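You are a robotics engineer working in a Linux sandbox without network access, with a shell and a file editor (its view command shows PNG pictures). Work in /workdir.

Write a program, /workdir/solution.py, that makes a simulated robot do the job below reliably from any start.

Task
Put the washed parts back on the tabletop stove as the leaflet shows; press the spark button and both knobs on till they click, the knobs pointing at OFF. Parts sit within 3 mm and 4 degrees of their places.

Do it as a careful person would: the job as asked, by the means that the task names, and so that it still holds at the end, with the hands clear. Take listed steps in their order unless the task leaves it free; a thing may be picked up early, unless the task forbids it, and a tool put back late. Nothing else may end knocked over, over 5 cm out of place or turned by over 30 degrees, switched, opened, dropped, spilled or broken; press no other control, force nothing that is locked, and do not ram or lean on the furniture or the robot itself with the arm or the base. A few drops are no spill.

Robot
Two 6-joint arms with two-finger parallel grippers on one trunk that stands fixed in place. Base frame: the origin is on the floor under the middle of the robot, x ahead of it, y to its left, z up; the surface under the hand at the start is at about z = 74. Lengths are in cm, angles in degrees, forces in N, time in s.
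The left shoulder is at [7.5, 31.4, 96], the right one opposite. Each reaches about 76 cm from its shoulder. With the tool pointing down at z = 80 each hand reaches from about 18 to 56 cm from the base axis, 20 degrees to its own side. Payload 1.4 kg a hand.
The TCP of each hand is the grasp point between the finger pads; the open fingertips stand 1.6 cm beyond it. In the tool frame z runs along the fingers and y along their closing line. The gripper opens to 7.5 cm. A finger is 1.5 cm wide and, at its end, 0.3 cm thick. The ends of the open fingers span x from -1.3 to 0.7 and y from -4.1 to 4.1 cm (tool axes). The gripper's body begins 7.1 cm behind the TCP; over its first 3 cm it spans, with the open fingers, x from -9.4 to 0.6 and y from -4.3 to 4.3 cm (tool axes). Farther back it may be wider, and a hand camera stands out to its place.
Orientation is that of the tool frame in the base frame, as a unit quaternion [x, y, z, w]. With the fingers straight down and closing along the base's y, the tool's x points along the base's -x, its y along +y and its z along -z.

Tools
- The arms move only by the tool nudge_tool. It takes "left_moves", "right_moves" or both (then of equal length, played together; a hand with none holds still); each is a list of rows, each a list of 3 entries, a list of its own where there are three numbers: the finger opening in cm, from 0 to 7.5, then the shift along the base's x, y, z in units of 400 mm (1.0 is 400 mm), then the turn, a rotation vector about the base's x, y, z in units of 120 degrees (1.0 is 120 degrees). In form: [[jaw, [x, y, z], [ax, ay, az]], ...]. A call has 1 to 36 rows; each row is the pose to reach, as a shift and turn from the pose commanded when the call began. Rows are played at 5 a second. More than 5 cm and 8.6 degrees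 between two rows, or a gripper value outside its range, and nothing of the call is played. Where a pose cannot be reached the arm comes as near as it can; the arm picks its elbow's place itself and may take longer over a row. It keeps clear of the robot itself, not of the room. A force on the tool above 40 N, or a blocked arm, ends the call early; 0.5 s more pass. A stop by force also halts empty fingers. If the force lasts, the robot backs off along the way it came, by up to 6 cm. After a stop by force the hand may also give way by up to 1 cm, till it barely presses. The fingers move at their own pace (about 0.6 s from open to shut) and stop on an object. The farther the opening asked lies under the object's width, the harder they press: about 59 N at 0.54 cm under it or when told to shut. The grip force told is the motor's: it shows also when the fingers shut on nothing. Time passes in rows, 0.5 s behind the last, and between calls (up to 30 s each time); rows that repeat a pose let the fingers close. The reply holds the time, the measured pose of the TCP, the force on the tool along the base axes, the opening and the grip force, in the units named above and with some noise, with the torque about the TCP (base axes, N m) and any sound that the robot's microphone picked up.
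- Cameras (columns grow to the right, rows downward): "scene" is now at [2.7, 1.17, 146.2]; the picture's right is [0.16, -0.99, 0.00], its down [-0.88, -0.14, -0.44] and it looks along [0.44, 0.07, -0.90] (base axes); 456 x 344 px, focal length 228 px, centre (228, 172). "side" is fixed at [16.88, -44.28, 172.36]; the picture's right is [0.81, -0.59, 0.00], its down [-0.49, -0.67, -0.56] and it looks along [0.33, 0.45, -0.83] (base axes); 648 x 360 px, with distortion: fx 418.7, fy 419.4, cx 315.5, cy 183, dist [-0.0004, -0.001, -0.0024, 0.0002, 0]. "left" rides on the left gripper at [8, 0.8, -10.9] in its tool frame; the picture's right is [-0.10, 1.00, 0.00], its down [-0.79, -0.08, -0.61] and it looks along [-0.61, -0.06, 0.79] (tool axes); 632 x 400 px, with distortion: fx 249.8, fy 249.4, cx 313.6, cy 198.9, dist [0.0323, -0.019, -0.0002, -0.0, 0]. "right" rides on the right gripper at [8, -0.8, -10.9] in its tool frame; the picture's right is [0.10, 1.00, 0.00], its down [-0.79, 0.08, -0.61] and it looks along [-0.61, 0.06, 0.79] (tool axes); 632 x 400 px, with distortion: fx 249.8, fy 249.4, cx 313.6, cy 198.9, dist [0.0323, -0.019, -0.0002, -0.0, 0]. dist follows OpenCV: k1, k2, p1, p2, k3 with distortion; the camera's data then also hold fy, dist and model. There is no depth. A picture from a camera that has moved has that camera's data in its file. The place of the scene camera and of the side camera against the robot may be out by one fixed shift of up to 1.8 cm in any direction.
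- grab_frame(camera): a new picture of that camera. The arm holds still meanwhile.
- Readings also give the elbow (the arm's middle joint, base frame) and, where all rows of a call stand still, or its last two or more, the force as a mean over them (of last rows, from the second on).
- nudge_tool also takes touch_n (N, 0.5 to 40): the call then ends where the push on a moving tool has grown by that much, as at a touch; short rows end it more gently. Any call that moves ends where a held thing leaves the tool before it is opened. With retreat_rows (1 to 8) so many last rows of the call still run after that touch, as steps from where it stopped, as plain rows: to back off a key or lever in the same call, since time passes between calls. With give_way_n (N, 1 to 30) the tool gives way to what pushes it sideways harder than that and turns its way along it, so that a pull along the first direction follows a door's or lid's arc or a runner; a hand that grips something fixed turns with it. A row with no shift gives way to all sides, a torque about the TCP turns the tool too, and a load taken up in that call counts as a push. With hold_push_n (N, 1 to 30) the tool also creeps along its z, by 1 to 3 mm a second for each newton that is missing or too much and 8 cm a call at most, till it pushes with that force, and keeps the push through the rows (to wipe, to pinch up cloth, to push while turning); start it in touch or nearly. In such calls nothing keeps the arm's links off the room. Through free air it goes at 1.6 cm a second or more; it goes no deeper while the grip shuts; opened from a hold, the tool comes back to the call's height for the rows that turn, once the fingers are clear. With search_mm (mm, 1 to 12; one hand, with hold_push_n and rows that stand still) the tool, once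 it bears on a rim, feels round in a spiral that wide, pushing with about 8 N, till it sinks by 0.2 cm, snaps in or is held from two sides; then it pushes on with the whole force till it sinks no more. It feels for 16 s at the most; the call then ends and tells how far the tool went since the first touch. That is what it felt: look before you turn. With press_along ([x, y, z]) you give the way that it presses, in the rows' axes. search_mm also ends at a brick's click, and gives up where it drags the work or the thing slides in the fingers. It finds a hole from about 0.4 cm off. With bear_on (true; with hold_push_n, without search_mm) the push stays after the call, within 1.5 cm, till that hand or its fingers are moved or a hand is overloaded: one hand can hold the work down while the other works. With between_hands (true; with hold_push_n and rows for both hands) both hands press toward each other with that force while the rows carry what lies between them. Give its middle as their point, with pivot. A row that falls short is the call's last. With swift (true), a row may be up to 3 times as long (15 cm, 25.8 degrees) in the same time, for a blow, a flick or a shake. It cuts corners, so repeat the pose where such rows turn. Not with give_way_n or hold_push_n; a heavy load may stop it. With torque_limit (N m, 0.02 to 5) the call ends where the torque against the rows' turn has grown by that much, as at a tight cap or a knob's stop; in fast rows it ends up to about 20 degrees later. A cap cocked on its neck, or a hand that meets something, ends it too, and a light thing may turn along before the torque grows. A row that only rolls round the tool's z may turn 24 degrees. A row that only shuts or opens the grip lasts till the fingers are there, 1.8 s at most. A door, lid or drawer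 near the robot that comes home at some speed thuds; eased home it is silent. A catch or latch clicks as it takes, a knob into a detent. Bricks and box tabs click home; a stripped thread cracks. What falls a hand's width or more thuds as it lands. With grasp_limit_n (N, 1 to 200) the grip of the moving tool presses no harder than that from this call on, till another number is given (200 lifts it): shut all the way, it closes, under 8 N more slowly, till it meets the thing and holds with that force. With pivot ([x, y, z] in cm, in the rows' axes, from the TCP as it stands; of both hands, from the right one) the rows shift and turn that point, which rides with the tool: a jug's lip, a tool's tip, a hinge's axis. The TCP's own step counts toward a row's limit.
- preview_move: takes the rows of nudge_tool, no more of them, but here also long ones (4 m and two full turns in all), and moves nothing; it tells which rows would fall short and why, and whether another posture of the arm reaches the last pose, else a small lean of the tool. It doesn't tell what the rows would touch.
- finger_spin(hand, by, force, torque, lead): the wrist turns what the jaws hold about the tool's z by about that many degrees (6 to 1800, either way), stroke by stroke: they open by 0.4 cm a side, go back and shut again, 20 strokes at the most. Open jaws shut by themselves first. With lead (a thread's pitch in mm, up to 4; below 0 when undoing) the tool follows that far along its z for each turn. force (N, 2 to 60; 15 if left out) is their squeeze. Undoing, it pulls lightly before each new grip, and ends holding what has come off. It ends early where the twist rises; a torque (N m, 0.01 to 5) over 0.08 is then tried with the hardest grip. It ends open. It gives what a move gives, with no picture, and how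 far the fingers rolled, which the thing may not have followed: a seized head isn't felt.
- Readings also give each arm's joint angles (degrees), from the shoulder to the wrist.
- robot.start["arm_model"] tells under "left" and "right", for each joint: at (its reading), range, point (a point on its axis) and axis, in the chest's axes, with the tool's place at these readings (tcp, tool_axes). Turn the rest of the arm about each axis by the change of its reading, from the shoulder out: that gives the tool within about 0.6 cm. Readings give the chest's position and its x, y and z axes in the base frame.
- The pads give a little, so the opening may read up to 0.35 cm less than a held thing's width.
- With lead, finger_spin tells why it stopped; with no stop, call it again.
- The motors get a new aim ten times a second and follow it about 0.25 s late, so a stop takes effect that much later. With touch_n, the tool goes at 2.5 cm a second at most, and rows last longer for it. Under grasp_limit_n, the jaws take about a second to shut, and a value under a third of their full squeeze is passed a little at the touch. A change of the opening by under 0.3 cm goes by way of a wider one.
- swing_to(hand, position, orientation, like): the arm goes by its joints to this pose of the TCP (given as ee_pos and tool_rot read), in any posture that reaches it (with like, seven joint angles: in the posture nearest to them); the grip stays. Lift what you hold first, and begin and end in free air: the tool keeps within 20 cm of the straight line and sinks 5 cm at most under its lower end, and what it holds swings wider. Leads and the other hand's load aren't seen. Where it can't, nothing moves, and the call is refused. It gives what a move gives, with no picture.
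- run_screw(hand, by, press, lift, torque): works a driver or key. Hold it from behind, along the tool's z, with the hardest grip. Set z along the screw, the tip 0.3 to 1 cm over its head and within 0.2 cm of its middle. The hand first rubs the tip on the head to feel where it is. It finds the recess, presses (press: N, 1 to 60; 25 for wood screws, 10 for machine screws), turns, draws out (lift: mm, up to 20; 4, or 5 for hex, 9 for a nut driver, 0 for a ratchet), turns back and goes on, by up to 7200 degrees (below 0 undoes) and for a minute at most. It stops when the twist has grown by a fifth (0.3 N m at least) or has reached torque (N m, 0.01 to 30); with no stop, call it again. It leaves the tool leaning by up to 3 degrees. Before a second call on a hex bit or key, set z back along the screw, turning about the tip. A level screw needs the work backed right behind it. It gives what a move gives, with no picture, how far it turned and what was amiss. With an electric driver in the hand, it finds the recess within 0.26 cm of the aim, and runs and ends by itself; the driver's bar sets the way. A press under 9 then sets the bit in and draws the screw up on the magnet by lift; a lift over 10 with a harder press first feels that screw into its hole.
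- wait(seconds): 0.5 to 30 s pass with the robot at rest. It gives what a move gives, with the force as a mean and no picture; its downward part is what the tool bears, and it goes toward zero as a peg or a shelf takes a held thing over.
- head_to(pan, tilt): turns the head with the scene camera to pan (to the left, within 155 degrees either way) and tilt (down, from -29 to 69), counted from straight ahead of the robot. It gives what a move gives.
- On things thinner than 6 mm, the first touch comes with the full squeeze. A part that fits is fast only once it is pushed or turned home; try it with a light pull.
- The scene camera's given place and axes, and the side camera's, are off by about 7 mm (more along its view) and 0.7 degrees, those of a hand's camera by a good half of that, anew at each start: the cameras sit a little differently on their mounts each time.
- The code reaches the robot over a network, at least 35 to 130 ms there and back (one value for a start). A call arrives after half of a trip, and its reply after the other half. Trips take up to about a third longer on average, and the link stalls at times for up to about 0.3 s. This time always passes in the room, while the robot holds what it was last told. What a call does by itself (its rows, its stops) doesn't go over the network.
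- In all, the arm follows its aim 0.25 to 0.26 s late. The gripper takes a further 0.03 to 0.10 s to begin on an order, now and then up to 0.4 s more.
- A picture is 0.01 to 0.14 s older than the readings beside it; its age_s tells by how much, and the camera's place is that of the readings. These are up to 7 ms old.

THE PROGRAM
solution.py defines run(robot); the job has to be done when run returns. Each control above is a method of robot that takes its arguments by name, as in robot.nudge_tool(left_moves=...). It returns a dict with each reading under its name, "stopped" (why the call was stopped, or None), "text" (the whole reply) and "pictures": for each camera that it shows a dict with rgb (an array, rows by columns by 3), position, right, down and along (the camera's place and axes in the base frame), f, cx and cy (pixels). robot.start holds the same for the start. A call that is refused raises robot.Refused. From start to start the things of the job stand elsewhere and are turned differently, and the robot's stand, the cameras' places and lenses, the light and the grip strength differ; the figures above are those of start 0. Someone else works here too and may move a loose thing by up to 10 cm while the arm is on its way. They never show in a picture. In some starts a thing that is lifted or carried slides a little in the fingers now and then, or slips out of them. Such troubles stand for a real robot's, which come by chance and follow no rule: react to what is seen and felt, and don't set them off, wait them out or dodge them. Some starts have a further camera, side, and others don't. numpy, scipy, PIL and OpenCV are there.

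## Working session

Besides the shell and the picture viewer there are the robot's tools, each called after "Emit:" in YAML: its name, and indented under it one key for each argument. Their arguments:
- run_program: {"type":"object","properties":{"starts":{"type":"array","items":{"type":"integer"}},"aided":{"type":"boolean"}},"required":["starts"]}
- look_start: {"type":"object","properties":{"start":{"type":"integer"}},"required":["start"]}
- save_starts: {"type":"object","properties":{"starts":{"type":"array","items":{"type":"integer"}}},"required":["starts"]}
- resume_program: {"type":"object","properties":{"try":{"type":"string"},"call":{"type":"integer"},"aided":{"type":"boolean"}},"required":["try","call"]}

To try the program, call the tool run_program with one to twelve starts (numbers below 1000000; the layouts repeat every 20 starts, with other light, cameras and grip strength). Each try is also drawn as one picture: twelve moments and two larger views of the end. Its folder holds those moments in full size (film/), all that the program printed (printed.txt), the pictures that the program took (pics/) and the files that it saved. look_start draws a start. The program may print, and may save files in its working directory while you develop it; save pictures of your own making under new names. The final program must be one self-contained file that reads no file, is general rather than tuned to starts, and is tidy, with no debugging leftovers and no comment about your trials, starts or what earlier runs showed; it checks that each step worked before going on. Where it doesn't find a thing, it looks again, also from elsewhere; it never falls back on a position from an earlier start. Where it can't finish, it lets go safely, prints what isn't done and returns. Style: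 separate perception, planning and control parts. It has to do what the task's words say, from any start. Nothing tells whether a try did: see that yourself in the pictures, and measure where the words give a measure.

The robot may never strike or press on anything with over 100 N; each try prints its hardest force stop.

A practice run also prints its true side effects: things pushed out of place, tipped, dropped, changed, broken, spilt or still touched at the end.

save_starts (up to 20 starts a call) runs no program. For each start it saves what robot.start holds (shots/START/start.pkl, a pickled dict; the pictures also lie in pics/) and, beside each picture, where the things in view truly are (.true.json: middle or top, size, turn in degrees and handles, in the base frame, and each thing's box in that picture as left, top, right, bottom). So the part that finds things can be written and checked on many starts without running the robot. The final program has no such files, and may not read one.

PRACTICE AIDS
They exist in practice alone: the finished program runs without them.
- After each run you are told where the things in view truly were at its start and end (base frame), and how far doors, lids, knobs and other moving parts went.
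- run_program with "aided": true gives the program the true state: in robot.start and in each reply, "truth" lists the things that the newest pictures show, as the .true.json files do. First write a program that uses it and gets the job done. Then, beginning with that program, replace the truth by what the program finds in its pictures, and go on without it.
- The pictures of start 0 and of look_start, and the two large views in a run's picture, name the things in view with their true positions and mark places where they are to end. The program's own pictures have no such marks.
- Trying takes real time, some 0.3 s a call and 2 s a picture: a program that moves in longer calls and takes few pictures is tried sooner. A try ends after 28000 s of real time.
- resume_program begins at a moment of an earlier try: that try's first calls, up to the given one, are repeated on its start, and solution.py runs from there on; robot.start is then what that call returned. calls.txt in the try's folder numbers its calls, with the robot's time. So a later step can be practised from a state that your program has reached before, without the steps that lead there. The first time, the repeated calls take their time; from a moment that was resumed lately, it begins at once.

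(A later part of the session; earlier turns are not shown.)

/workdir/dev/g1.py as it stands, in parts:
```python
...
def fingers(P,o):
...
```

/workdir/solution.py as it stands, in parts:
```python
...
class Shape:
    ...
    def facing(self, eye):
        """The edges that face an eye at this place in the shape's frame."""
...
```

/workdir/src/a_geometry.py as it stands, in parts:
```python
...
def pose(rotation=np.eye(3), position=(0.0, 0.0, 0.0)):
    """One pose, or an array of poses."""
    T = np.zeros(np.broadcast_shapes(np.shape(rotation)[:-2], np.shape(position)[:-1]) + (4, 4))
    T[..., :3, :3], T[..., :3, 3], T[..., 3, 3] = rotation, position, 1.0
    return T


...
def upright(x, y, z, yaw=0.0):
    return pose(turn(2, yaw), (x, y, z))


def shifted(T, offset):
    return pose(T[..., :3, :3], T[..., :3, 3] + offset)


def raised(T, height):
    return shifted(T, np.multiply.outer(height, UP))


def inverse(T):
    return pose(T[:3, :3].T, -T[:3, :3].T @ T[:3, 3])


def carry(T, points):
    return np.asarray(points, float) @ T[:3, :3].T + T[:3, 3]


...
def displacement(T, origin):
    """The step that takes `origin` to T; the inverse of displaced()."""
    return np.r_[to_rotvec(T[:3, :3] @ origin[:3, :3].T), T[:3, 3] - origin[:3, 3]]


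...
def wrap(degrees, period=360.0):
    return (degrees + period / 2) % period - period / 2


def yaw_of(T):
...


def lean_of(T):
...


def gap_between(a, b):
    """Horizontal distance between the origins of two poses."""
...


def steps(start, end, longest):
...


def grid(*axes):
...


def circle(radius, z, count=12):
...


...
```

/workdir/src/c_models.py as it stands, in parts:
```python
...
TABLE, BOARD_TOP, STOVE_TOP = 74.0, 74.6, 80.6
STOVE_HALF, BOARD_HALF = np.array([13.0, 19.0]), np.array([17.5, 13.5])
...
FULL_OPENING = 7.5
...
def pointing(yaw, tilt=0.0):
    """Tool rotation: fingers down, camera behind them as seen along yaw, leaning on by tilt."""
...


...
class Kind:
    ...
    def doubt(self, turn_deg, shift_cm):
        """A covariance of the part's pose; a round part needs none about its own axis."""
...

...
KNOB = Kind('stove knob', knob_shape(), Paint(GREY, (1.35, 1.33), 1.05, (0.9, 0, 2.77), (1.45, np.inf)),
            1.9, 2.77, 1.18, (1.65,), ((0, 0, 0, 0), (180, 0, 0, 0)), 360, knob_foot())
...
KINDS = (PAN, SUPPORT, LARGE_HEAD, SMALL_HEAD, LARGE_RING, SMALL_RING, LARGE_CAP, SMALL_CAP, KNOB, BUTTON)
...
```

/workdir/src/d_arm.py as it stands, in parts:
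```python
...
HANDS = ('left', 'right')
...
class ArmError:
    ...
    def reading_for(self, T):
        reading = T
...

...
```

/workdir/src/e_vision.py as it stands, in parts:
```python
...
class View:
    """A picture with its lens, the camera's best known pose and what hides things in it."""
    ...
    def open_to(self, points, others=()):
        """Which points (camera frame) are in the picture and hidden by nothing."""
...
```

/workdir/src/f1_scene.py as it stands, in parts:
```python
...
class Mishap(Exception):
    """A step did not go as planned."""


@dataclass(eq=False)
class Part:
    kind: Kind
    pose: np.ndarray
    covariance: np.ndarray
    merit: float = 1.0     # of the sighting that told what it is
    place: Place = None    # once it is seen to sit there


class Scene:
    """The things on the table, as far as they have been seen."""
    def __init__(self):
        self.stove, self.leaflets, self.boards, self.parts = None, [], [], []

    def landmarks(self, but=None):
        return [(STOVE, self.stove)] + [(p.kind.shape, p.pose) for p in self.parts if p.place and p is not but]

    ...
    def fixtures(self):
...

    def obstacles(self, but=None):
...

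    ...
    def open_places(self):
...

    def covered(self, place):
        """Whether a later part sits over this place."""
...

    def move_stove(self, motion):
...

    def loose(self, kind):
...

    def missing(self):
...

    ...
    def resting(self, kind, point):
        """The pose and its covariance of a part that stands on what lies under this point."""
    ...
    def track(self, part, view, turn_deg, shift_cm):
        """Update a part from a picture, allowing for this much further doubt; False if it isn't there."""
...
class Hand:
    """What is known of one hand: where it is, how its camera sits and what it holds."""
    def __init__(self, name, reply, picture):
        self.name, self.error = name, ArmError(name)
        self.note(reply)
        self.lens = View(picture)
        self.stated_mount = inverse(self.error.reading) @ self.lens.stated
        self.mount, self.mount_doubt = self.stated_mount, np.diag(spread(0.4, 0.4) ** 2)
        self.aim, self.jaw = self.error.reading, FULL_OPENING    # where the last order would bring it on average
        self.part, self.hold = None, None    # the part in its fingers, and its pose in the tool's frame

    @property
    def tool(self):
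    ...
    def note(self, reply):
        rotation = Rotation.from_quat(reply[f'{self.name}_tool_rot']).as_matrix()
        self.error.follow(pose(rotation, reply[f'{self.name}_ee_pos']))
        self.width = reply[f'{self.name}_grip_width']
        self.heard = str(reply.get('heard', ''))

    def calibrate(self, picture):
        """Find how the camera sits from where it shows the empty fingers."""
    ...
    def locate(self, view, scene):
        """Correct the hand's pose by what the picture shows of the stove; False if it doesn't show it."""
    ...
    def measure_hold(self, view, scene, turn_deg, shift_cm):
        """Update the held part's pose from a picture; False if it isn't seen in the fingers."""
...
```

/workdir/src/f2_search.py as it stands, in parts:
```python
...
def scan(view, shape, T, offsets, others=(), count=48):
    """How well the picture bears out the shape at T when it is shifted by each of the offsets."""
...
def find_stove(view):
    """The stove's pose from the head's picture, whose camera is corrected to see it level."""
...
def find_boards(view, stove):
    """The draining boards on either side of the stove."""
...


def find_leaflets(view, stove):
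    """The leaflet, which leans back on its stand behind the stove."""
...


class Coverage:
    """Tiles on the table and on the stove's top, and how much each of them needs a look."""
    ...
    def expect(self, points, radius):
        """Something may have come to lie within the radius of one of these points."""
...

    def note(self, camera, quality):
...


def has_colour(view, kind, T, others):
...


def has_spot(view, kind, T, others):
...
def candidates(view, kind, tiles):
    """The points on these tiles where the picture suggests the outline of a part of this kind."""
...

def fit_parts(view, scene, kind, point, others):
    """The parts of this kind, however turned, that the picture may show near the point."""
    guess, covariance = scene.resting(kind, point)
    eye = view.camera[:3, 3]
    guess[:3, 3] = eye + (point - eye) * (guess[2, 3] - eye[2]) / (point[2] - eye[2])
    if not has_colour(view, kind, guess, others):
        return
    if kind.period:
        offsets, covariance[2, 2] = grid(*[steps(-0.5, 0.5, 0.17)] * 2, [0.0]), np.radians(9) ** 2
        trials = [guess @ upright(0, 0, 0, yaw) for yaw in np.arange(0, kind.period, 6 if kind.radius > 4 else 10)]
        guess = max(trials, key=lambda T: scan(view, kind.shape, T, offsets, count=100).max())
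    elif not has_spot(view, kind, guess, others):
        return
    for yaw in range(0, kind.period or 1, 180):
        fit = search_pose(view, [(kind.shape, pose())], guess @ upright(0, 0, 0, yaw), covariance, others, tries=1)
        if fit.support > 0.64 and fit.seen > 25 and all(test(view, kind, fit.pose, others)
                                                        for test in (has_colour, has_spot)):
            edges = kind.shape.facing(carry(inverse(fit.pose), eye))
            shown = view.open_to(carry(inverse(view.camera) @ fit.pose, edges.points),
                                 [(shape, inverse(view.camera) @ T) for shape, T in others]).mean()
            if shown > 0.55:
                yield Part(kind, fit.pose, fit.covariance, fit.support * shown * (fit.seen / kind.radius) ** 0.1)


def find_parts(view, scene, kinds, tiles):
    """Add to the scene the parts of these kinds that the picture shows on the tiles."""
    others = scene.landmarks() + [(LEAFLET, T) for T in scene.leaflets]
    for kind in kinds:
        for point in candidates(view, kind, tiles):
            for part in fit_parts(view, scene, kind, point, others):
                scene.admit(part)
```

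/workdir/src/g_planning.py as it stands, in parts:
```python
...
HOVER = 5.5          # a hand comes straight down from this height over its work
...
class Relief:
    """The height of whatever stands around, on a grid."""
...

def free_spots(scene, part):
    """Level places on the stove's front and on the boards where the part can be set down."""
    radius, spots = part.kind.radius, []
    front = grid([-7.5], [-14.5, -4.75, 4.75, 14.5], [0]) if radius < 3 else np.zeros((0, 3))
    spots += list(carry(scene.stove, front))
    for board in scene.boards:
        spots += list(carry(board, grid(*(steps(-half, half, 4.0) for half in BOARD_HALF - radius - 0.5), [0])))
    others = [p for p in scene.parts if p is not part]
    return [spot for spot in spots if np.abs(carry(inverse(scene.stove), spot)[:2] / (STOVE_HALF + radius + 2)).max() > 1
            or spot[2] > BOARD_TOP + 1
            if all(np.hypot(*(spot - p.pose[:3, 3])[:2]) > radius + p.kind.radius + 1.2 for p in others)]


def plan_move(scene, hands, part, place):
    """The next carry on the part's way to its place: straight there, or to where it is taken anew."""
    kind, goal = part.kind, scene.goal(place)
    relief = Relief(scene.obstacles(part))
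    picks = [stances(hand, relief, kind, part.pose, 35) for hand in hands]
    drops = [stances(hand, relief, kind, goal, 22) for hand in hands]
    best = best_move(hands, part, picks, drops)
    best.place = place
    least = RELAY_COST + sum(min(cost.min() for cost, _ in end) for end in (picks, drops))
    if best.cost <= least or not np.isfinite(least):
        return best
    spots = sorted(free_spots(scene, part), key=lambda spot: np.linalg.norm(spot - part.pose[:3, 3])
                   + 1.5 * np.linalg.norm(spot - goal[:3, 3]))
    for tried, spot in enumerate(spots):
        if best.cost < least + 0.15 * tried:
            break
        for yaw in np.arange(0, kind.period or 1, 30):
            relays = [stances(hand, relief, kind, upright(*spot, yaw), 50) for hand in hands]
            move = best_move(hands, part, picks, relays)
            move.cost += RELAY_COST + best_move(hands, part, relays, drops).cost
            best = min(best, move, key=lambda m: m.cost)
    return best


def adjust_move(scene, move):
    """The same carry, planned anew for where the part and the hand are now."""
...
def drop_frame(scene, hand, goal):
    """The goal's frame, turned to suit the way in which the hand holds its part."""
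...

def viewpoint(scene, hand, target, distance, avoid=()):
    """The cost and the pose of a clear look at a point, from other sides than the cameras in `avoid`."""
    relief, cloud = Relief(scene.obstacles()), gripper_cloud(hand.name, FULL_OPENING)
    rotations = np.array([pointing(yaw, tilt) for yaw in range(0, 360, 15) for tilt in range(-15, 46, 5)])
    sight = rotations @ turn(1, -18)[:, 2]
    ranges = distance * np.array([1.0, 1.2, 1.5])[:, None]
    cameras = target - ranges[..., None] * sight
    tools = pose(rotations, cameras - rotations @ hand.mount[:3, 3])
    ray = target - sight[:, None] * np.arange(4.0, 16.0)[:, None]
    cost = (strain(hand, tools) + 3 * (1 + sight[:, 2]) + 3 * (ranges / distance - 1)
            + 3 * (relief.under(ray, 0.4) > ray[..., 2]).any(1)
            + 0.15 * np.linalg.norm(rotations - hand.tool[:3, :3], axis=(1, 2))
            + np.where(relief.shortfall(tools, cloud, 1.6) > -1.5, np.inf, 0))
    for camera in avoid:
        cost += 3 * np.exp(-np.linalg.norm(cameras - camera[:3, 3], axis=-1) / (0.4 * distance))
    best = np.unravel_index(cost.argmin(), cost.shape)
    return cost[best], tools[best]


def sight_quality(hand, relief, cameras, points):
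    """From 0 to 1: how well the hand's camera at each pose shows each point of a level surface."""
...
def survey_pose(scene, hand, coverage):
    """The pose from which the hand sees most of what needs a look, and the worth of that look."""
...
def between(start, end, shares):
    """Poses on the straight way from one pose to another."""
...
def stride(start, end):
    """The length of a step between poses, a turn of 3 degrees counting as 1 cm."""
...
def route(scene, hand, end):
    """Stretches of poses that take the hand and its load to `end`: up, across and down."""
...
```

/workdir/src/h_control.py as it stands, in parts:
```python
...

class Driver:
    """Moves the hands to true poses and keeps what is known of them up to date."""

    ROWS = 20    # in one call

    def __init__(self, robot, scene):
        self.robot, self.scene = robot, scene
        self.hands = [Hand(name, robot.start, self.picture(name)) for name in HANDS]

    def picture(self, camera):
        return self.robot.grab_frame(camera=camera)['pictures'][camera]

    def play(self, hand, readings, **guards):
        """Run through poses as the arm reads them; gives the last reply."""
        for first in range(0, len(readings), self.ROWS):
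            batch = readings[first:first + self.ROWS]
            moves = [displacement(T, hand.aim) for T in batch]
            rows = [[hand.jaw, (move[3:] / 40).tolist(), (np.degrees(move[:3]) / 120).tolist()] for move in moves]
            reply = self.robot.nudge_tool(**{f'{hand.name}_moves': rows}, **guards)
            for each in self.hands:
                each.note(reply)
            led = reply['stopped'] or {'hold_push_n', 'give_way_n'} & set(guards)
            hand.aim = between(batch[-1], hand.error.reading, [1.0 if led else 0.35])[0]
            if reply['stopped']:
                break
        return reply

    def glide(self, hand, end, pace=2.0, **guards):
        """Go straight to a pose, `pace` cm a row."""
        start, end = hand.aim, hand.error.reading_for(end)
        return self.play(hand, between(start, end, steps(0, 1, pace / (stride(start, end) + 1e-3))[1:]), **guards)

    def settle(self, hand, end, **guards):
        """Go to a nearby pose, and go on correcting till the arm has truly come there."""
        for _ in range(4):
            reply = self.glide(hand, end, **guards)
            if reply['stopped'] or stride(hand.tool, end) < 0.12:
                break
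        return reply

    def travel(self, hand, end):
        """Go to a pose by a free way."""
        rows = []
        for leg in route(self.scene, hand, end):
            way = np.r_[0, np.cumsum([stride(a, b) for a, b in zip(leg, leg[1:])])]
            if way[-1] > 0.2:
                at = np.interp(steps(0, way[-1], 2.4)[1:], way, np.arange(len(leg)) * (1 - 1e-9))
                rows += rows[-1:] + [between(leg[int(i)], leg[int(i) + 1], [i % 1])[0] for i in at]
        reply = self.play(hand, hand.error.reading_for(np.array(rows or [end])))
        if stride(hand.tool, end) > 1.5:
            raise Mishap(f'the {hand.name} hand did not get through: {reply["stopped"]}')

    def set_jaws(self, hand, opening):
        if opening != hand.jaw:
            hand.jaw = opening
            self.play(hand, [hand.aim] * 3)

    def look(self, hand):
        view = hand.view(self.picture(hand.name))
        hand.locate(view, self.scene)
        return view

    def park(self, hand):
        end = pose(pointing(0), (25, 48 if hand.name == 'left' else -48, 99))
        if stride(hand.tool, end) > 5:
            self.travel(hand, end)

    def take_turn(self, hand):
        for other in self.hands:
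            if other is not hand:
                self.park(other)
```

```bash
cd /workdir && python - <<'EOF'
s=open('src/g_planning.py').read()
a=s.index("def free_spots("); b=s.index("def plan_move(")
s=s[:a]+'''def free_spots(scene, part):
    """Level places on the stove's front and on the boards where the part can be set down."""
    radius = part.kind.radius
    spots = list(carry(scene.stove, grid([-7.5], [-14.5, -4.75, 4.75, 14.5], [0]))) if radius < 3 else []
    for board in scene.boards:
        points = carry(board, grid(*(steps(-half, half, 4.0) for half in BOARD_HALF - radius - 0.5), [0]))
        spots += list(points[(np.abs(carry(inverse(scene.stove), points)[:, :2]) > STOVE_HALF + radius + 2).any(1)])
    return [spot for spot in spots if all(np.hypot(*(spot - p.pose[:3, 3])[:2]) > radius + p.kind.radius + 1.2
                                          for p in scene.parts if p is not part)]


'''+s[b:]
s=s.replace('''def viewpoint(''','''def spare_goal(scene, hand):
    """The nearest free place where the hand can set its part down."""
    for spot in sorted(free_spots(scene, hand.part), key=lambda spot: np.linalg.norm(spot - hand.tool[:3, 3]))[:20]:
        for yaw in np.arange(0, hand.part.kind.period or 1, 30):
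            goal = upright(*spot, yaw_of(hand.tool @ hand.hold) + yaw)
            if drop_frame(scene, hand, goal) is not None:
                return goal
    raise Mishap(f'there is no room to set the {hand.part.kind.name} down')


def misfit(part, goal):
    """How far a part is from a goal: to the side, upward, and by its greatest angle."""
    local = inverse(goal) @ part.pose
    yaw = abs(wrap(yaw_of(local), part.kind.period)) if part.kind.period else 0.0
    return np.hypot(*local[:2, 3]), local[2, 3], max(lean_of(local), yaw)


def viewpoint(''')
open('src/g_planning.py','w').write(s)

s=open('src/h_control.py').read()
a=s.index("class Driver:")
s=s[:a]+'''class Driver:
    """Moves the hands to true poses and keeps what is known of them up to date."""

    ROWS = 20    # in one call

    def __init__(self, robot, scene):
        self.robot, self.scene = robot, scene
        self.hands = [Hand(name, robot.start, self.picture(name)) for name in HANDS]
        self.active = self.hands[0]
        self.trail = []     # where the tool has been since it last showed its load
        self.sounds = []

    def picture(self, camera):
        return self.robot.grab_frame(camera=camera)['pictures'][camera]

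    def play(self, hand, readings, **guards):
        """Run through poses as the arm reads them; tells whether it came to their end."""
        for first in range(0, len(readings), self.ROWS):
            batch = readings[first:first + self.ROWS]
            moves = [displacement(T, hand.aim) for T in batch]
            rows = [[hand.jaw, (move[3:] / 40).tolist(), (np.degrees(move[:3]) / 120).tolist()] for move in moves]
            try:
                reply = self.robot.nudge_tool(**{f'{hand.name}_moves': rows}, **guards)
            except self.robot.Refused as refusal:
                raise Mishap(f'a move was refused: {refusal}') from None
            for each in self.hands:
                each.note(reply)
            self.sounds.append(str(reply.get('heard')))
            led = reply['stopped'] or 'hold_push_n' in guards
            hand.aim = between(batch[-1], hand.error.reading, [1.0 if led else 0.35])[0]
            reached = np.argmin([stride(T, hand.error.reading) for T in batch])
            self.trail = self.trail[-4:] + [T[:3, 3] for T in batch[:reached + 1]]
            if hand.part and (hand.width < 0.25 * hand.part.kind.width or 'left the tool' in str(reply['stopped'])):
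                raise Slip(f'the {hand.part.kind.name} has slipped from the fingers')
            if reply['stopped']:
                return False
        return True

    def glide(self, hand, end, pace=2.0, **guards):
        """Go straight to a pose, `pace` cm a row."""
        start, end = hand.aim, hand.error.reading_for(end)
        return self.play(hand, between(start, end, steps(0, 1, pace / (stride(start, end) + 1e-3))[1:]), **guards)

    def settle(self, hand, end):
        """Go to a nearby pose, and go on correcting till the arm has truly come there."""
        for _ in range(4):
            if stride(hand.tool, end) < 0.12 or not self.glide(hand, end):
                break

    def travel(self, hand, end):
        """Go to a pose by a free way, with the other hand out of it."""
        if hand is not self.active:
            self.park(self.active)
            self.active = hand
        rows = []
        for leg in route(self.scene, hand, end):
            way = np.r_[0, np.cumsum([stride(a, b) for a, b in zip(leg, leg[1:])])]
            if way[-1] > 0.2:
                at = np.interp(steps(0, way[-1], 2.4)[1:], way, np.arange(len(leg)) * (1 - 1e-9))
                rows += rows[-1:] + [between(leg[int(i)], leg[int(i) + 1], [i % 1])[0] for i in at]
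        self.play(hand, hand.error.reading_for(np.array(rows or [end])))
        if stride(hand.tool, end) > 1.5:
            raise Mishap(f'the {hand.name} hand did not get through')

    def park(self, hand):
        if stride(hand.tool, PARKED[hand.name]) > 5:
            self.travel(hand, PARKED[hand.name])

    def set_jaws(self, hand, opening):
        hand.jaw = opening
        self.play(hand, [hand.aim] * 3)

    def press(self, hand, force):
        self.play(hand, [hand.aim] * 6, hold_push_n=force, press_along=[0, 0, -1])

    def clicked(self):
        return any(word in sound for sound in self.sounds for word in ('snap', 'click'))

    def look(self, hand):
        """A picture from the hand, which also corrects what is known of its pose."""
        view = hand.view(self.picture(hand.name))
        hand.sees_stove = hand.locate(view, self.scene)
        return view

    def overlook(self, pan, tilt):
        """A picture from the head."""
        self.robot.head_to(pan=pan, tilt=tilt)
        return View(self.picture('scene'))
'''
s=s.replace("class Driver:",'''PARKED = {'left': pose(pointing(0), (25, 48, 99)), 'right': pose(pointing(0), (25, -48, 99))}


class Slip(Mishap):
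    """The held part has left the fingers."""


class Driver:''')
open('src/h_control.py','w').write(s)

s=open('src/f1_scene.py').read()
s=s.replace('''        self.heard = str(reply.get('heard', ''))
''','')
s=s.replace('''its pose in the tool's frame
''','''its pose in the tool's frame
        self.sees_stove = False              # in its newest picture
''')
open('src/f1_scene.py','w').write(s)

s=open('src/f2_search.py').read()
s=s.replace('''def find_parts(''','''def has_gone(view, scene, part, others):
    """Whether the picture plainly shows the spot where a loose part was, but not the part."""
    to_camera = inverse(view.camera)
    around = carry(to_camera @ part.pose, circle(part.kind.radius + 0.5, 0.5))
    if (np.linalg.norm(around, axis=1).max() > 40
            or not view.open_to(around, [(shape, to_camera @ T) for shape, T in others]).all()):
        return False
    offsets = grid(*[steps(-1.0, 1.0, 0.2)] * 2, [0.0])
    scores = scan(view, part.kind.foot or part.kind.shape, part.pose, offsets, others)
    return scores.max() < 0.4 or not has_colour(view, part.kind, shifted(part.pose, offsets[scores.argmax()]), others)


def find_parts(''')
s=s.replace("def has_gone(view, scene, part, others)","def has_gone(view, part, others)")
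open('src/f2_search.py','w').write(s)
EOF
cat > src/i_job.py <<'EOF'


# ======================================================================================
# The job: looking round, handling one part, and the whole sequence
# ======================================================================================

class Lookout:
    """Finds the things, and finds them again when they have moved."""

    HEAD_TURNS = ((7, 60), (-8, 56), (22, 56), (7, 68), (7, 48))
    SURE = 1.3    # the merit of a sighting that needs no second look

    def __init__(self, driver):
        self.driver, self.scene = driver, driver.scene
        self.coverage, self.head_turn, self.stove_from_head = None, None, None

    def find_fixtures(self):
        scene = self.scene
        for head_turn in self.HEAD_TURNS:
            view = self.driver.overlook(*head_turn)
            stove = find_stove(view)
            if stove is None:
                continue
            boards, leaflets = find_boards(view, stove), find_leaflets(view, stove)
            if scene.stove is None or len(boards + leaflets) > len(scene.boards + scene.leaflets):
                scene.stove, scene.boards, scene.leaflets = stove, boards, leaflets
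                self.head_turn, self.stove_from_head = head_turn, stove
            if len(scene.boards + scene.leaflets) == 3:
                break
        if scene.stove is None:
            raise Mishap('the stove was not found')
        self.coverage = Coverage(scene.stove)

    def check_stove(self):
        """Follow the stove if the head sees that it has moved."""
        stove = find_stove(self.driver.overlook(*self.head_turn))
        if stove is not None and stride(stove, self.stove_from_head) > 1.0:
            self.scene.move_stove(stove @ inverse(self.stove_from_head))
            self.stove_from_head = stove

    def get_bearings(self, hand):
        """Learn how the hand and its camera sit, from looks at the stove from several sides."""
        side, cameras = 1 if hand.name == 'left' else -1, []
        for target, distance in (((-2, 4 * side, 0), 30), ((-6, 0, 0), 20), ((-4, 9 * side, 0), 20)):
            _, tool = viewpoint(self.scene, hand, carry(self.scene.stove, target), distance, cameras)
            cameras.append(self.look_from(hand, tool, KINDS, calibrate=True).camera)

    def look_from(self, hand, tool, kinds, calibrate=False):
        hand.jaw = FULL_OPENING
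        self.driver.travel(hand, tool)
        view = self.driver.look(hand, calibrate)
        self.take_in(hand, view, kinds)
        return view

    def take_in(self, hand, view, kinds):
        """Search a picture for parts of these kinds."""
        quality = sight_quality(hand, Relief(self.scene.fixtures()), view.camera[None], self.coverage.tiles)[0]
        if quality.max() > 0.15:
            find_parts(view, self.scene, kinds, self.coverage.tiles[quality > 0.15])
        self.coverage.note(view.camera, quality)

    def look_close(self, point, kinds):
        """Look at a point with the hand that sees it best, from a side that is new."""
        options = [(*viewpoint(self.scene, hand, point, 20, self.coverage.cameras[-3:]), hand)
                   for hand in self.driver.hands]
        cost, tool, hand = min(options, key=lambda option: option[0] + (option[2] is not self.driver.active))
        if not np.isfinite(cost):
            raise Mishap('there is no place to look from')
        return self.look_from(hand, tool, kinds)

    def seek(self, least, hands=None):
        """Look for the missing parts as long as a look is worth this much."""
        while self.scene.missing():
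            options = [(*survey_pose(self.scene, hand, self.coverage), hand) for hand in hands or self.driver.hands]
            worth, tool, hand = max(options, key=lambda option: option[0] * (1 + (option[2] is self.driver.active)))
            if worth < least:
                break
            self.look_from(hand, tool, KINDS)

    def lose(self, part, points, radius):
        """Forget a part, which may now lie within the radius of one of the points."""
        self.scene.parts.remove(part)
        self.coverage.expect(points, radius)

    def check_neighbours(self, hand, view, part):
        """Make sure that the other loose parts in a picture are still where they were."""
        for other in [p for p in self.scene.parts if p is not part and not p.place]:
            if has_gone(view, other, self.scene.obstacles(other)):
                self.lose(other, other.pose[:3, 3], 11)
                self.take_in(hand, view, self.scene.missing())

    def part_for(self, place):
        """The loose part that is to go to the place, looked for all over if need be."""
        scene, goal = self.scene, self.scene.goal(place)
        self.seek(1.5)
        for _ in range(3):
            if not scene.loose(place.kind):
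                self.seek(0.3)
            if not scene.loose(place.kind):
                self.coverage = Coverage(scene.stove)
                continue
            part = min(scene.loose(place.kind), key=lambda p: gap_between(p.pose, goal))
            if part.merit >= self.SURE or part.checked:
                return part
            self.lose(part, part.pose[:3, 3], 4)
            self.look_close(part.pose[:3, 3], KINDS)
            for again in scene.parts:
                again.checked |= gap_between(again.pose, part.pose) < 3
        raise Mishap(f'no {place.kind.name} was found')


class Fitter:
    """Takes parts up and puts them down."""

    def __init__(self, driver, lookout):
        self.driver, self.lookout, self.scene = driver, lookout, driver.scene

    def sight(self, hand, part, turn_deg, shift_cm):
        """Measure the part that the hand is about to take."""
        view = self.driver.look(hand)
        if not self.scene.track(part, view, turn_deg, shift_cm):
            self.lookout.lose(part, part.pose[:3, 3], 11)
            self.lookout.take_in(hand, view, KINDS)
            raise Mishap(f'the {part.kind.name} is not where it was')
        return view

    def pick(self, move):
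        driver, hand, part, kind = self.driver, move.hand, move.part, move.part.kind
        hand.jaw = kind.opening
        driver.travel(hand, raised(move.pick, HOVER))
        view = self.sight(hand, part, 1.5, (0.5, 0.5, 0.2))
        if kind is KNOB and not has_spot(view, kind, part.pose, []):
            part.merit, part.checked = 0.0, False
            raise Mishap('the knob points another way')
        self.lookout.check_neighbours(hand, view, part)
        move = adjust_move(self.scene, move)
        if not np.isfinite(move.cost):
            raise Mishap(f'the {kind.name} cannot be taken as planned')
        driver.travel(hand, raised(move.pick, kind.height - kind.tips[0] + 0.8))
        self.sight(hand, part, 0.3, 0.1)
        driver.glide(hand, move.pick, 0.5, touch_n=10)
        self.sight(hand, part, 0.3, 0.07)
        if stride(hand.tool, move.pick) > 0.8:
            raise Mishap(f'the fingers did not get round the {kind.name}')
        if stride(hand.tool, move.pick) > 0.2:
            driver.settle(hand, move.pick)
        part.pose = part.pose @ move.turn
        hold = inverse(hand.tool) @ part.pose
        driver.set_jaws(hand, 0.0)
        if not max(kind.width - 0.5, 0.25 * kind.width) < hand.width < kind.width + 0.4:
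            driver.set_jaws(hand, kind.opening)
            part.merit, part.checked = 0.0, False
            raise Mishap(f'the fingers did not shut on the {kind.name}')
        hand.part, hand.hold = part, hold
        driver.glide(hand, raised(hand.tool, 2.5), 1.0)
        self.check_hold(hand, 3, 0.3)

    def check_hold(self, hand, turn_deg, shift_cm):
        view = self.driver.look(hand)
        if not any(hand.measure_hold(view, self.scene, *doubt) for doubt in ((turn_deg, shift_cm), (12, 1.0))):
            raise Mishap(f'the {hand.part.kind.name} is not seen in the fingers')

    def bring(self, hand, goal, height):
        """Carry the held part over a goal; gives the goal's frame, turned to suit the grip."""
        for _ in range(3):
            frame = drop_frame(self.scene, hand, goal)
            if frame is None:
                break
            self.driver.travel(hand, raised(frame, height) @ inverse(hand.hold))
            self.check_hold(hand, 1, 0.15)
            if stride(hand.part.pose, raised(frame, height)) < 1.2:
                return frame
        raise Mishap(f'the {hand.part.kind.name} cannot be put down as it is held')

    def lower(self, hand, frame, depth):
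        """Line the held part up just over what receives it, and let it down with care."""
        driver = self.driver
        for _ in range(3):
            driver.glide(hand, raised(frame, depth + 0.6) @ inverse(hand.hold), 1.0)
            self.check_hold(hand, 0.5, 0.04)
            if stride(hand.part.pose, raised(frame, depth + 0.6)) < 0.4:
                break
        driver.settle(hand, raised(frame, depth + 0.4) @ inverse(hand.hold))
        driver.glide(hand, raised(frame, -0.1) @ inverse(hand.hold), 0.3, touch_n=8)
        self.check_hold(hand, 0.5, 0.08)

    def seat(self, hand, frame, place):
        """One try at getting the held part home; tells whether it went there."""
        driver = self.driver
        driver.sounds.clear()
        self.lower(hand, frame, place.depth)
        if 0.25 < misfit(hand.part, frame)[1] and misfit(hand.part, frame)[0] < 0.2:
            driver.glide(hand, raised(frame, -0.1) @ inverse(hand.hold), 0.3, touch_n=8)
            self.check_hold(hand, 0.5, 0.08)
        aside, above, _ = misfit(hand.part, frame)
        if aside > 0.35 or above > (0.7 if place.clicks else 0.3):
            return False
        if place.clicks:
            for force in (8, 14, 22):
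                if not driver.clicked():
                    driver.press(hand, force)
            driver.glide(hand, frame @ inverse(hand.hold))
            return driver.clicked()
        return True

    def release(self, hand, frame):
        """Let go of the part, draw back and measure where it is."""
        part, hand.part = hand.part, None
        part.pose, part.covariance = frame, part.kind.doubt(1.5, (0.15, 0.15, 0.15))
        self.driver.set_jaws(hand, part.kind.opening)
        self.driver.glide(hand, raised(hand.tool, HOVER), 1.5)
        self.sight(hand, part, 0.1, 0.01)

    def set_down(self, hand, goal):
        frame = self.bring(hand, goal, 2.0)
        self.driver.glide(hand, raised(frame, -0.1) @ inverse(hand.hold), 0.4, touch_n=8)
        self.release(hand, frame)

    def install(self, hand, place):
        part, goal = hand.part, self.scene.goal(place)
        frame = self.bring(hand, goal, HOVER)
        if not hand.sees_stove:
            raise StoveLost('the stove is not where it was')
        if not any(self.seat(hand, frame, place) for _ in range(3)):
            raise Mishap(f'the {place.name} does not go home')
        self.release(hand, shifted(frame, goal[:3, 3] - frame[:3, 3]))
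        if not self.verify(part, place):
            raise Mishap(f'the {place.name} does not sit right')
        part.place = place

    def verify(self, part, place):
        """Whether the part sits in the place; a doubtful measurement is repeated from other sides."""
        for further_looks in (2, 1, 0):
            aside, above, angle = misfit(part, self.scene.goal(place))
            if aside < 0.22 and abs(above) < 0.25 and angle < 3.0:
                return True
            if further_looks:
                self.scene.track(part, self.lookout.look_close(part.pose[:3, 3], ()), 1.0, 0.15)
        return False


class Job:
    ATTEMPTS = 10    # carries and failed tries for one place

    def __init__(self, robot):
        self.scene = Scene()
        self.driver = Driver(robot, self.scene)
        self.lookout = Lookout(self.driver)
        self.fitter = Fitter(self.driver, self.lookout)

    def survey(self):
        for hand in self.driver.hands:
            hand.calibrate(self.driver.picture(hand.name))
            self.driver.glide(hand, PARKED[hand.name], 2.8)
        self.lookout.find_fixtures()
        for hand in reversed(self.driver.hands):
            self.persist(self.lookout.get_bearings, hand)
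            self.persist(self.lookout.seek, 5.0, [hand])

    def persist(self, step, *arguments):
        """Take a step, and take it again after a mishap; tells whether it worked."""
        for _ in range(3):
            try:
                step(*arguments)
                return True
            except Mishap as mishap:
                self.recover(mishap)
        return False

    def recover(self, mishap):
        """Take note of a lost part, and bring the hand up into free air."""
        print(f'{mishap}; trying again')
        driver, hand = self.driver, self.driver.active
        try:
            if isinstance(mishap, Slip):
                part, hand.part = hand.part, None
                self.lookout.lose(part, np.array(driver.trail[-10:]) + hand.tool[:3, :3] @ hand.hold[:3, 3], 8)
                driver.set_jaws(hand, part.kind.opening)
            driver.glide(hand, raised(hand.tool, np.clip(STOVE_TOP + 9 - hand.tool[2, 3], 1, 4)), 1.5)
            if isinstance(mishap, StoveLost):
                driver.park(hand)
                self.lookout.check_stove()
        except Slip as slip:
            self.recover(slip)
        except Mishap as further:
            print(further)

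    def fill(self, place):
        """Bring a part to the place, by way of other spots if need be."""
        scene, fitter, move, failures = self.scene, self.fitter, None, 0
        for _ in range(self.ATTEMPTS):
            try:
                if not self.driver.active.part:
                    move, failures = plan_move(scene, self.driver.hands, self.lookout.part_for(place), place), 0
                    if not np.isfinite(move.cost):
                        move.part.merit, move.part.checked = 0.0, False
                        raise Mishap(f'the {place.kind.name} is out of reach')
                    fitter.pick(move)
                if failures >= 2:
                    fitter.set_down(move.hand, spare_goal(scene, move.hand))
                elif not move.place:
                    fitter.set_down(move.hand, move.goal)
                else:
                    fitter.install(move.hand, place)
                    return True
            except Mishap as mishap:
                failures += 1
                self.recover(mishap)
        return False

    def inspect(self):
        """Look the stove over, and take up again the place of any part that has been disturbed."""
        scene = self.scene
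        for side in (1, -1):
            view = self.lookout.look_close(carry(scene.stove, (-2, side * 5, 0)), ())
            for part in [p for p in scene.parts if p.place and p.place.local[1, 3] * side >= 0]:
                if not scene.covered(part.place) and scene.track(part, view, 0.5, 0.08):
                    place, part.place = part.place, None
                    part.place = place if self.fitter.verify(part, place) else None

    def assemble(self):
        for _ in range(3):
            if not all(self.fill(place) for place in self.scene.open_places()):
                return
            self.persist(self.inspect)
            if not self.scene.open_places():
                return

    def withdraw(self):
        """Set down whatever is still held, and move the hand clear."""
        hand = self.driver.active
        if hand.part:
            self.fitter.set_down(hand, spare_goal(self.scene, hand))
        self.driver.park(hand)


def run(robot):
    job = Job(robot)
    try:
        job.survey()
    except Mishap as mishap:
        print(mishap)
    else:
        job.assemble()
        job.persist(job.withdraw)
    undone = [place.name for place in job.scene.open_places()]
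    print(f'Not done: {", ".join(undone)}.' if undone else 'All parts are in their places.')
EOF
python - <<'EOF'
s=open('/workdir/src/h_control.py').read()
s=s.replace('''    def look(self, hand):
        """A picture from the hand, which also corrects what is known of its pose."""
        view = hand.view(self.picture(hand.name))
''','''    def look(self, hand, calibrate=False):
        """A picture from the hand, which also corrects what is known of its pose."""
        picture = self.picture(hand.name)
        if calibrate:
            hand.calibrate(picture)
        view = hand.view(picture)
''')
s=s.replace('''class Slip(Mishap):
    """The held part has left the fingers."""


''','')
open('/workdir/src/h_control.py','w').write(s)
s=open('/workdir/src/f1_scene.py').read()
s=s.replace('''    """A step did not go as planned."""
''','''    """A step did not go as planned."""


class Slip(Mishap):
    """The held part has left the fingers."""


class StoveLost(Mishap):
    """A picture does not show the stove where it should."""
''')
s=s.replace('''    place: Place = None    # once it is seen''','''    checked: bool = False  # by a closer look
    place: Place = None    # once it is seen''')
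open('/workdir/src/f1_scene.py','w').write(s)
EOF
```

```text
(no output)
```

```bash
cd /workdir && python - <<'EOF'
s=open('src/f2_search.py').read()
a=s.index("def fit_parts("); b=s.index("    if not has_colour(view, kind, guess")
s=s[:a]+'''def guesses(view, scene, kind, tiles):
    """Poses, with their covariances, at which a part of this kind may stand."""
    eye = view.camera[:3, 3]
    for point in candidates(view, kind, tiles):
        guess, covariance = scene.resting(kind, point)
        guess[:3, 3] = eye + (point - eye) * (guess[2, 3] - eye[2]) / (point[2] - eye[2])
        yield guess, covariance
    for place in scene.open_places()[:1]:
        if place.kind is kind and kind in scene.missing() and place.tried:
            covariance = kind.doubt(10, (1.0, 1.0, 0.5))
            guess = raised(scene.goal(place), 0.4)
            yield search_pose(view, [(kind.shape, pose())], guess, covariance, scene.landmarks()).pose, covariance


def fit_parts(view, kind, guess, covariance, others):
    """The parts of this kind, however turned, that the picture may show near the guess."""
'''+s[b:]
s=s.replace(" and place.tried:"," and scene.begun:")
s=s.replace("edges = kind.shape.facing(carry(inverse(fit.pose), eye))","edges = kind.shape.facing(carry(inverse(fit.pose), view.camera[:3, 3]))")
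s=s.replace('''        for point in candidates(view, kind, tiles):
            for part in fit_parts(view, scene, kind, point, others):''','''        for guess, covariance in guesses(view, scene, kind, tiles):
            for part in fit_parts(view, kind, guess, covariance, others):''')
s=s.replace('''    for place in scene.open_places()[:1]:
        if place.kind is kind and kind in scene.missing() and scene.begun:
            covariance = kind.doubt(10, (1.0, 1.0, 0.5))
            guess = raised(scene.goal(place), 0.4)
            yield search_pose(view, [(kind.shape, pose())], guess, covariance, scene.landmarks()).pose, covariance
''','''    if scene.approached and scene.approached.kind is kind and kind in scene.missing():
        guess, covariance = raised(scene.goal(scene.approached), 0.4), kind.doubt(10, (1.0, 1.0, 0.5))
        yield search_pose(view, [(kind.shape, pose())], guess, covariance, scene.landmarks()).pose, covariance
''')
open('src/f2_search.py','w').write(s)

s=open('src/f1_scene.py').read()
s=s.replace('''self.parts = None, [], [], []
''','''self.parts = None, [], [], []
        self.approached = None    # the place to which a part is on its way
''')
open('src/f1_scene.py','w').write(s)

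s=open('src/i_job.py').read()
a=s.index("    def release(self"); b=s.index("\n\nclass Job")
s=s[:a]+'''    def release(self, hand, frame):
        """Let go of the part and draw back; tells whether it is then seen there."""
        part, hand.part = hand.part, None
        part.pose, part.covariance = frame, part.kind.doubt(1.5, 0.15)
        self.driver.set_jaws(hand, part.kind.opening)
        self.driver.glide(hand, raised(hand.tool, HOVER), 1.5)
        return self.scene.track(part, self.driver.look(hand), 0.1, 0.01)

    def set_down(self, hand, goal):
        frame = self.bring(hand, goal, 2.0)
        self.driver.glide(hand, raised(frame, -0.1) @ inverse(hand.hold), 0.4, touch_n=8)
        self.release(hand, frame)

    def install(self, hand, place):
        part, goal = hand.part, self.scene.goal(place)
        self.scene.approached = place
        frame = self.bring(hand, goal, HOVER)
        if not hand.sees_stove:
            raise StoveLost('the stove is not where it was')
        if not any(self.seat(hand, frame, place) for _ in range(3)):
            raise Mishap(f'the {place.name} does not go home')
        seen = self.release(hand, shifted(frame, goal[:3, 3] - frame[:3, 3]))
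        self.verify(part, place, seen)
        self.scene.approached = None

    def verify(self, part, place, seen):
        """Count the part as fitted if it sits in the place; a doubt is settled from other sides."""
        part.place = None
        for further_looks in (2, 1, 0):
            aside, above, angle = misfit(part, self.scene.goal(place))
            if seen and aside < 0.22 and abs(above) < 0.25 and angle < 3.0:
                part.place = place
                return
            if further_looks:
                seen = self.scene.track(part, self.lookout.look_close(part.pose[:3, 3], ()), 1.0, 0.15)
        if not seen:
            self.lookout.lose(part, part.pose[:3, 3], 6)
        raise Mishap(f'the {place.name} does not sit right')
'''+s[b:]
a=s.index("    def inspect(self"); b=s.index("    def assemble(")
s=s[:a]+'''    def inspect(self):
        """Look the stove over; the place of a part that has been disturbed is open again."""
        scene = self.scene
        for side in (1, -1):
            view = self.lookout.look_close(carry(scene.stove, (-2, side * 5, 0)), ())
            for part in [p for p in scene.parts if p.place and not scene.covered(p.place)]:
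                if part.place.local[1, 3] * side >= 0:
                    self.fitter.verify(part, part.place, scene.track(part, view, 0.5, 0.08))

'''+s[b:]
open('src/i_job.py','w').write(s)
EOF
cat > dev/rec.py <<'EOF'


import pickle,time,traceback,builtins
OUT=open('dev.txt','w',buffering=1)
def say(*a): builtins.print(*a,file=OUT)
def print(*a): builtins.print('[%d]'%len(REC.log),*a); say('!!!!',*a)
class Rec:
    def __init__(s,r):
        s.r=r; s.start=r.start; s.Refused=r.Refused; s.log=[]; s.seen=None; s.add('start',{},r.start)
    def add(s,name,kw,rep):
        d=dict(rep); d['tag']=name; d['kw']=kw
        d['pictures']={c:{k:(cv2.imencode('.png',v)[1] if k=='rgb' else v) for k,v in p.items()} for c,p in (rep.get('pictures') or {}).items()}
        s.log.append(d); s.last=rep
        if name=='grab_frame': s.seen=rep.get('truth')
        if name=='nudge_tool':
            h='left' if 'left_moves' in kw else 'right'; g={k:v for k,v in kw.items() if 'moves' not in k}
            if g or rep['stopped'] or rep.get('heard'): say('   call',len(s.log)-1,h,g,'F',rep[h+'_wrist_force'],'w',rep[h+'_grip_width'],'stopped:',str(rep['stopped'])[:75],'heard',rep.get('heard'))
    def __getattr__(s,name):
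        def f(**kw):
            t=time.time(); rep=getattr(s.r,name)(**kw); s.add(name,kw,rep); s.log[-1]['wall']=(t,time.time(),time.process_time()); return rep
        return f
    def save(s): pickle.dump(s.log,open('log.pkl','wb'))
def fmt(d): return '[%4.1f %4.1f %4.1f |%5.2f %5.2f %5.2f]'%(*np.degrees(d[:3]),*d[3:])
def spy(cls,name,show):
    f=getattr(cls,name) if cls else globals()[name]
    def g(*a,**k):
        st=show(*a,**k); next(st); r=f(*a,**k)
        try: st.send(r)
        except StopIteration: pass
        return r
    if cls: setattr(cls,name,g)
    else: globals()[name]=g
_search=search_pose; FITS=[]
def search_pose(*a,**k):
    FITS.append(_search(*a,**k)); del FITS[:-3]; return FITS[-1]
def tru(part):
    c=[t for t in (REC.seen or []) if t['name']==part.kind.name]
    if not c: return ''
    t=min(c,key=lambda t:np.linalg.norm(np.array(t['centre'])-part.pose[:3,3])); return 'TRUE %s y%s t%s z%s'%(t['centre'][:2],t['yaw'],t['tilt'],t['foot_top_z'][0])
def _loc(hand,view,scene,*a,**k):
    t=hand.tool; r=yield; f=FITS[-1]
    REC.log[-1]['note']=dict(hand=hand.name,camera=view.camera,mount=hand.mount,width=hand.width,stove=scene.stove,boards=scene.boards,leaflets=scene.leaflets,fits=[],things=[(p.kind.name,p.pose,bool(p.place)) for p in scene.parts],tool=hand.tool,hold=hand.hold if hand.part else None)
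    say('   pic %d t%.0f %s loc %.2f/%d'%(len(REC.log)-1,REC.last['t'],hand.name[0],f.support,f.seen),fmt(displacement(hand.tool,t)),'' if r else 'DISAGREE' if f.seen>300 else 'no stove')
def _trk(scene,part,view,*a,**k):
    t=part.pose; c=part.covariance; r=yield; f,g=FITS[-2:]
    REC.log[-1].get('note',{}).get('fits',[]).append((part.kind.name,t,c,a,part.pose,f.support,g.support,g.pose))
    say('     trk %s %.2f,%.2f/%d'%(part.kind.name[-9:],f.support,g.support,f.seen),fmt(displacement(part.pose,t)),'at %.2f %.2f %.2f l%.1f y%.1f'%(*part.pose[:3,3],lean_of(part.pose),yaw_of(part.pose)),tru(part),'' if r else 'NOT THERE')
def _cal(hand,picture):
    t=hand.mount; r=yield
    say('   calib',hand.name,'sup %.2f'%FITS[-1].support,fmt(displacement(hand.mount,t)))
def _adm(scene,p):
    yield
    if p in scene.parts: say('     admit %s m%.2f at %.1f %.1f %.1f l%.0f'%(p.kind.name,p.merit,*p.pose[:3,3],lean_of(p.pose)),tru(p))
def _plan(scene,hands,part,place):
    m=yield
    say('==',place.name,m.hand.name,'cost %.1f lean %.0f'%(m.cost,180-lean_of(m.pick)),'from',part.pose[:3,3].round(1),'direct' if m.place else m.goal[:3,3].round(1))
def _mis(part,goal):
    r=yield
    say('     misfit %.2f %.2f %.1f'%r)
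def _lose(s,part,pts,r):
    say('   LOSE',part.kind.name,part.pose[:3,3].round(1),r); yield
def _jaw(s,hand,o):
    yield
    say('   jaws',o,'->',hand.width)
spy(Hand,'locate',_loc); spy(Scene,'track',_trk); spy(Hand,'calibrate',_cal); spy(Scene,'admit',_adm); spy(None,'plan_move',_plan); spy(None,'misfit',_mis); spy(Lookout,'lose',_lose); spy(Driver,'set_jaws',_jaw)
_run=run
def run(robot):
    global REC
    REC=Rec(robot)
    try: _run(REC)
    except Exception: print(traceback.format_exc()[-1200:])
    finally: REC.save()
EOF
cat > dev/mk.sh <<'EOF'
cd /workdir; cat src/*.py dev/rec.py > solution.py; python -m pyflakes solution.py 2>/dev/null | head; python -c "import ast;ast.parse(open('solution.py').read())"
EOF
sh dev/mk.sh; python -c "import pyflakes" ; grep -n "def guesses" -A16 src/f2_search.py
```

```text
105:def guesses(view, scene, kind, tiles):
106-    """Poses, with their covariances, at which a part of this kind may stand."""
107-    eye = view.camera[:3, 3]
108-    for point in candidates(view, kind, tiles):
109-        guess, covariance = scene.resting(kind, point)
110-        guess[:3, 3] = eye + (point - eye) * (guess[2, 3] - eye[2]) / (point[2] - eye[2])
111-        yield guess, covariance
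112-    if scene.approached and scene.approached.kind is kind and kind in scene.missing():
113-        guess, covariance = raised(scene.goal(scene.approached), 0.4), kind.doubt(10, (1.0, 1.0, 0.5))
114-        yield search_pose(view, [(kind.shape, pose())], guess, covariance, scene.landmarks()).pose, covariance
115-
116-
117-def fit_parts(view, kind, guess, covariance, others):
118-    """The parts of this kind, however turned, that the picture may show near the guess."""
119-    if not has_colour(view, kind, guess, others):
120-        return
121-    if kind.period:Traceback (most recent call last):
  File "<string>", line 1, in <module>
    import pyflakes
ModuleNotFoundError: No module named 'pyflakes'
```

```bash
cd /workdir && cat > dev/lint.py <<'EOF'
import ast,sys,builtins,symtable
src=open(sys.argv[1]).read(); top=symtable.symtable(src,'x','exec')
defined={s.get_name() for s in top.get_symbols() if s.is_assigned() or s.is_imported() or s.is_namespace()}|set(dir(builtins))
used=set()
def walk(t):
    for s in t.get_symbols():
        if s.is_global() and s.is_referenced():
            used.add(s.get_name())
            if s.get_name() not in defined: print('undefined',s.get_name(),'in',t.get_name())
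        if t.get_type()=='function' and s.is_local() and not s.is_referenced() and not s.is_parameter() and not s.get_name().startswith(('_','.')) and not any(s.get_name() in [x.get_name() for x in c.get_symbols()] for c in t.get_children()): print('unused local',s.get_name(),'in',t.get_name())
        if t.get_type()=='function' and s.is_parameter() and not s.is_referenced() and s.get_name()!='self' and not s.get_name().startswith('.') and not any(s.get_name() in [x.get_name() for x in c.get_symbols()] for c in t.get_children()): print('unused param',s.get_name(),'in',t.get_name())
    for c in t.get_children(): walk(c)
walk(top)
used|={s.get_name() for s in top.get_symbols() if s.is_referenced()}
print('unused globals',sorted(defined-used-set(dir(builtins))))
tree=ast.parse(src); attrs={n.attr for n in ast.walk(tree) if isinstance(n,ast.Attribute) and isinstance(n.ctx,ast.Load)}
print('unused methods',[f.name for c in ast.walk(tree) if isinstance(c,ast.ClassDef) for f in c.body if isinstance(f,ast.FunctionDef) and f.name not in attrs and not f.name.startswith('__')])
print('unused attrs',sorted({n.attr for n in ast.walk(tree) if isinstance(n,ast.Attribute) and isinstance(n.ctx,ast.Store)}-attrs))
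print('long lines',[i+1 for i,l in enumerate(src.split('\n')) if len(l)>120])
EOF
cat src/*.py > /tmp/final.py; python dev/lint.py /tmp/final.py; sed -i 's/python -m pyflakes solution.py 2>\/dev\/null | head; //' dev/mk.sh; sh dev/mk.sh
```

```text
unused param at in flanks
unused param thickness in prism
unused param ys in box
unused param zs in box
unused local x in grips
unused local y in grips
unused local slide in grips
unused local contact in grips
unused local lowest in grips
unused param T in measure_edges
unused param T in outline_of
unused local to_camera in outline_of
unused param but in landmarks
unused param but in things
unused param kind in loose
unused local clash in admit
unused param guess in find_large
unused param stove in find_boards
unused local green in find_boards
unused local sigma in find_boards
unused param view in candidates
unused local relief in plan_move
unused local yaw in plan_move
unused param point in look_close
unused param part in check_neighbours
unused globals ['run']
unused methods []
unused attrs []
long lines [1523]
```

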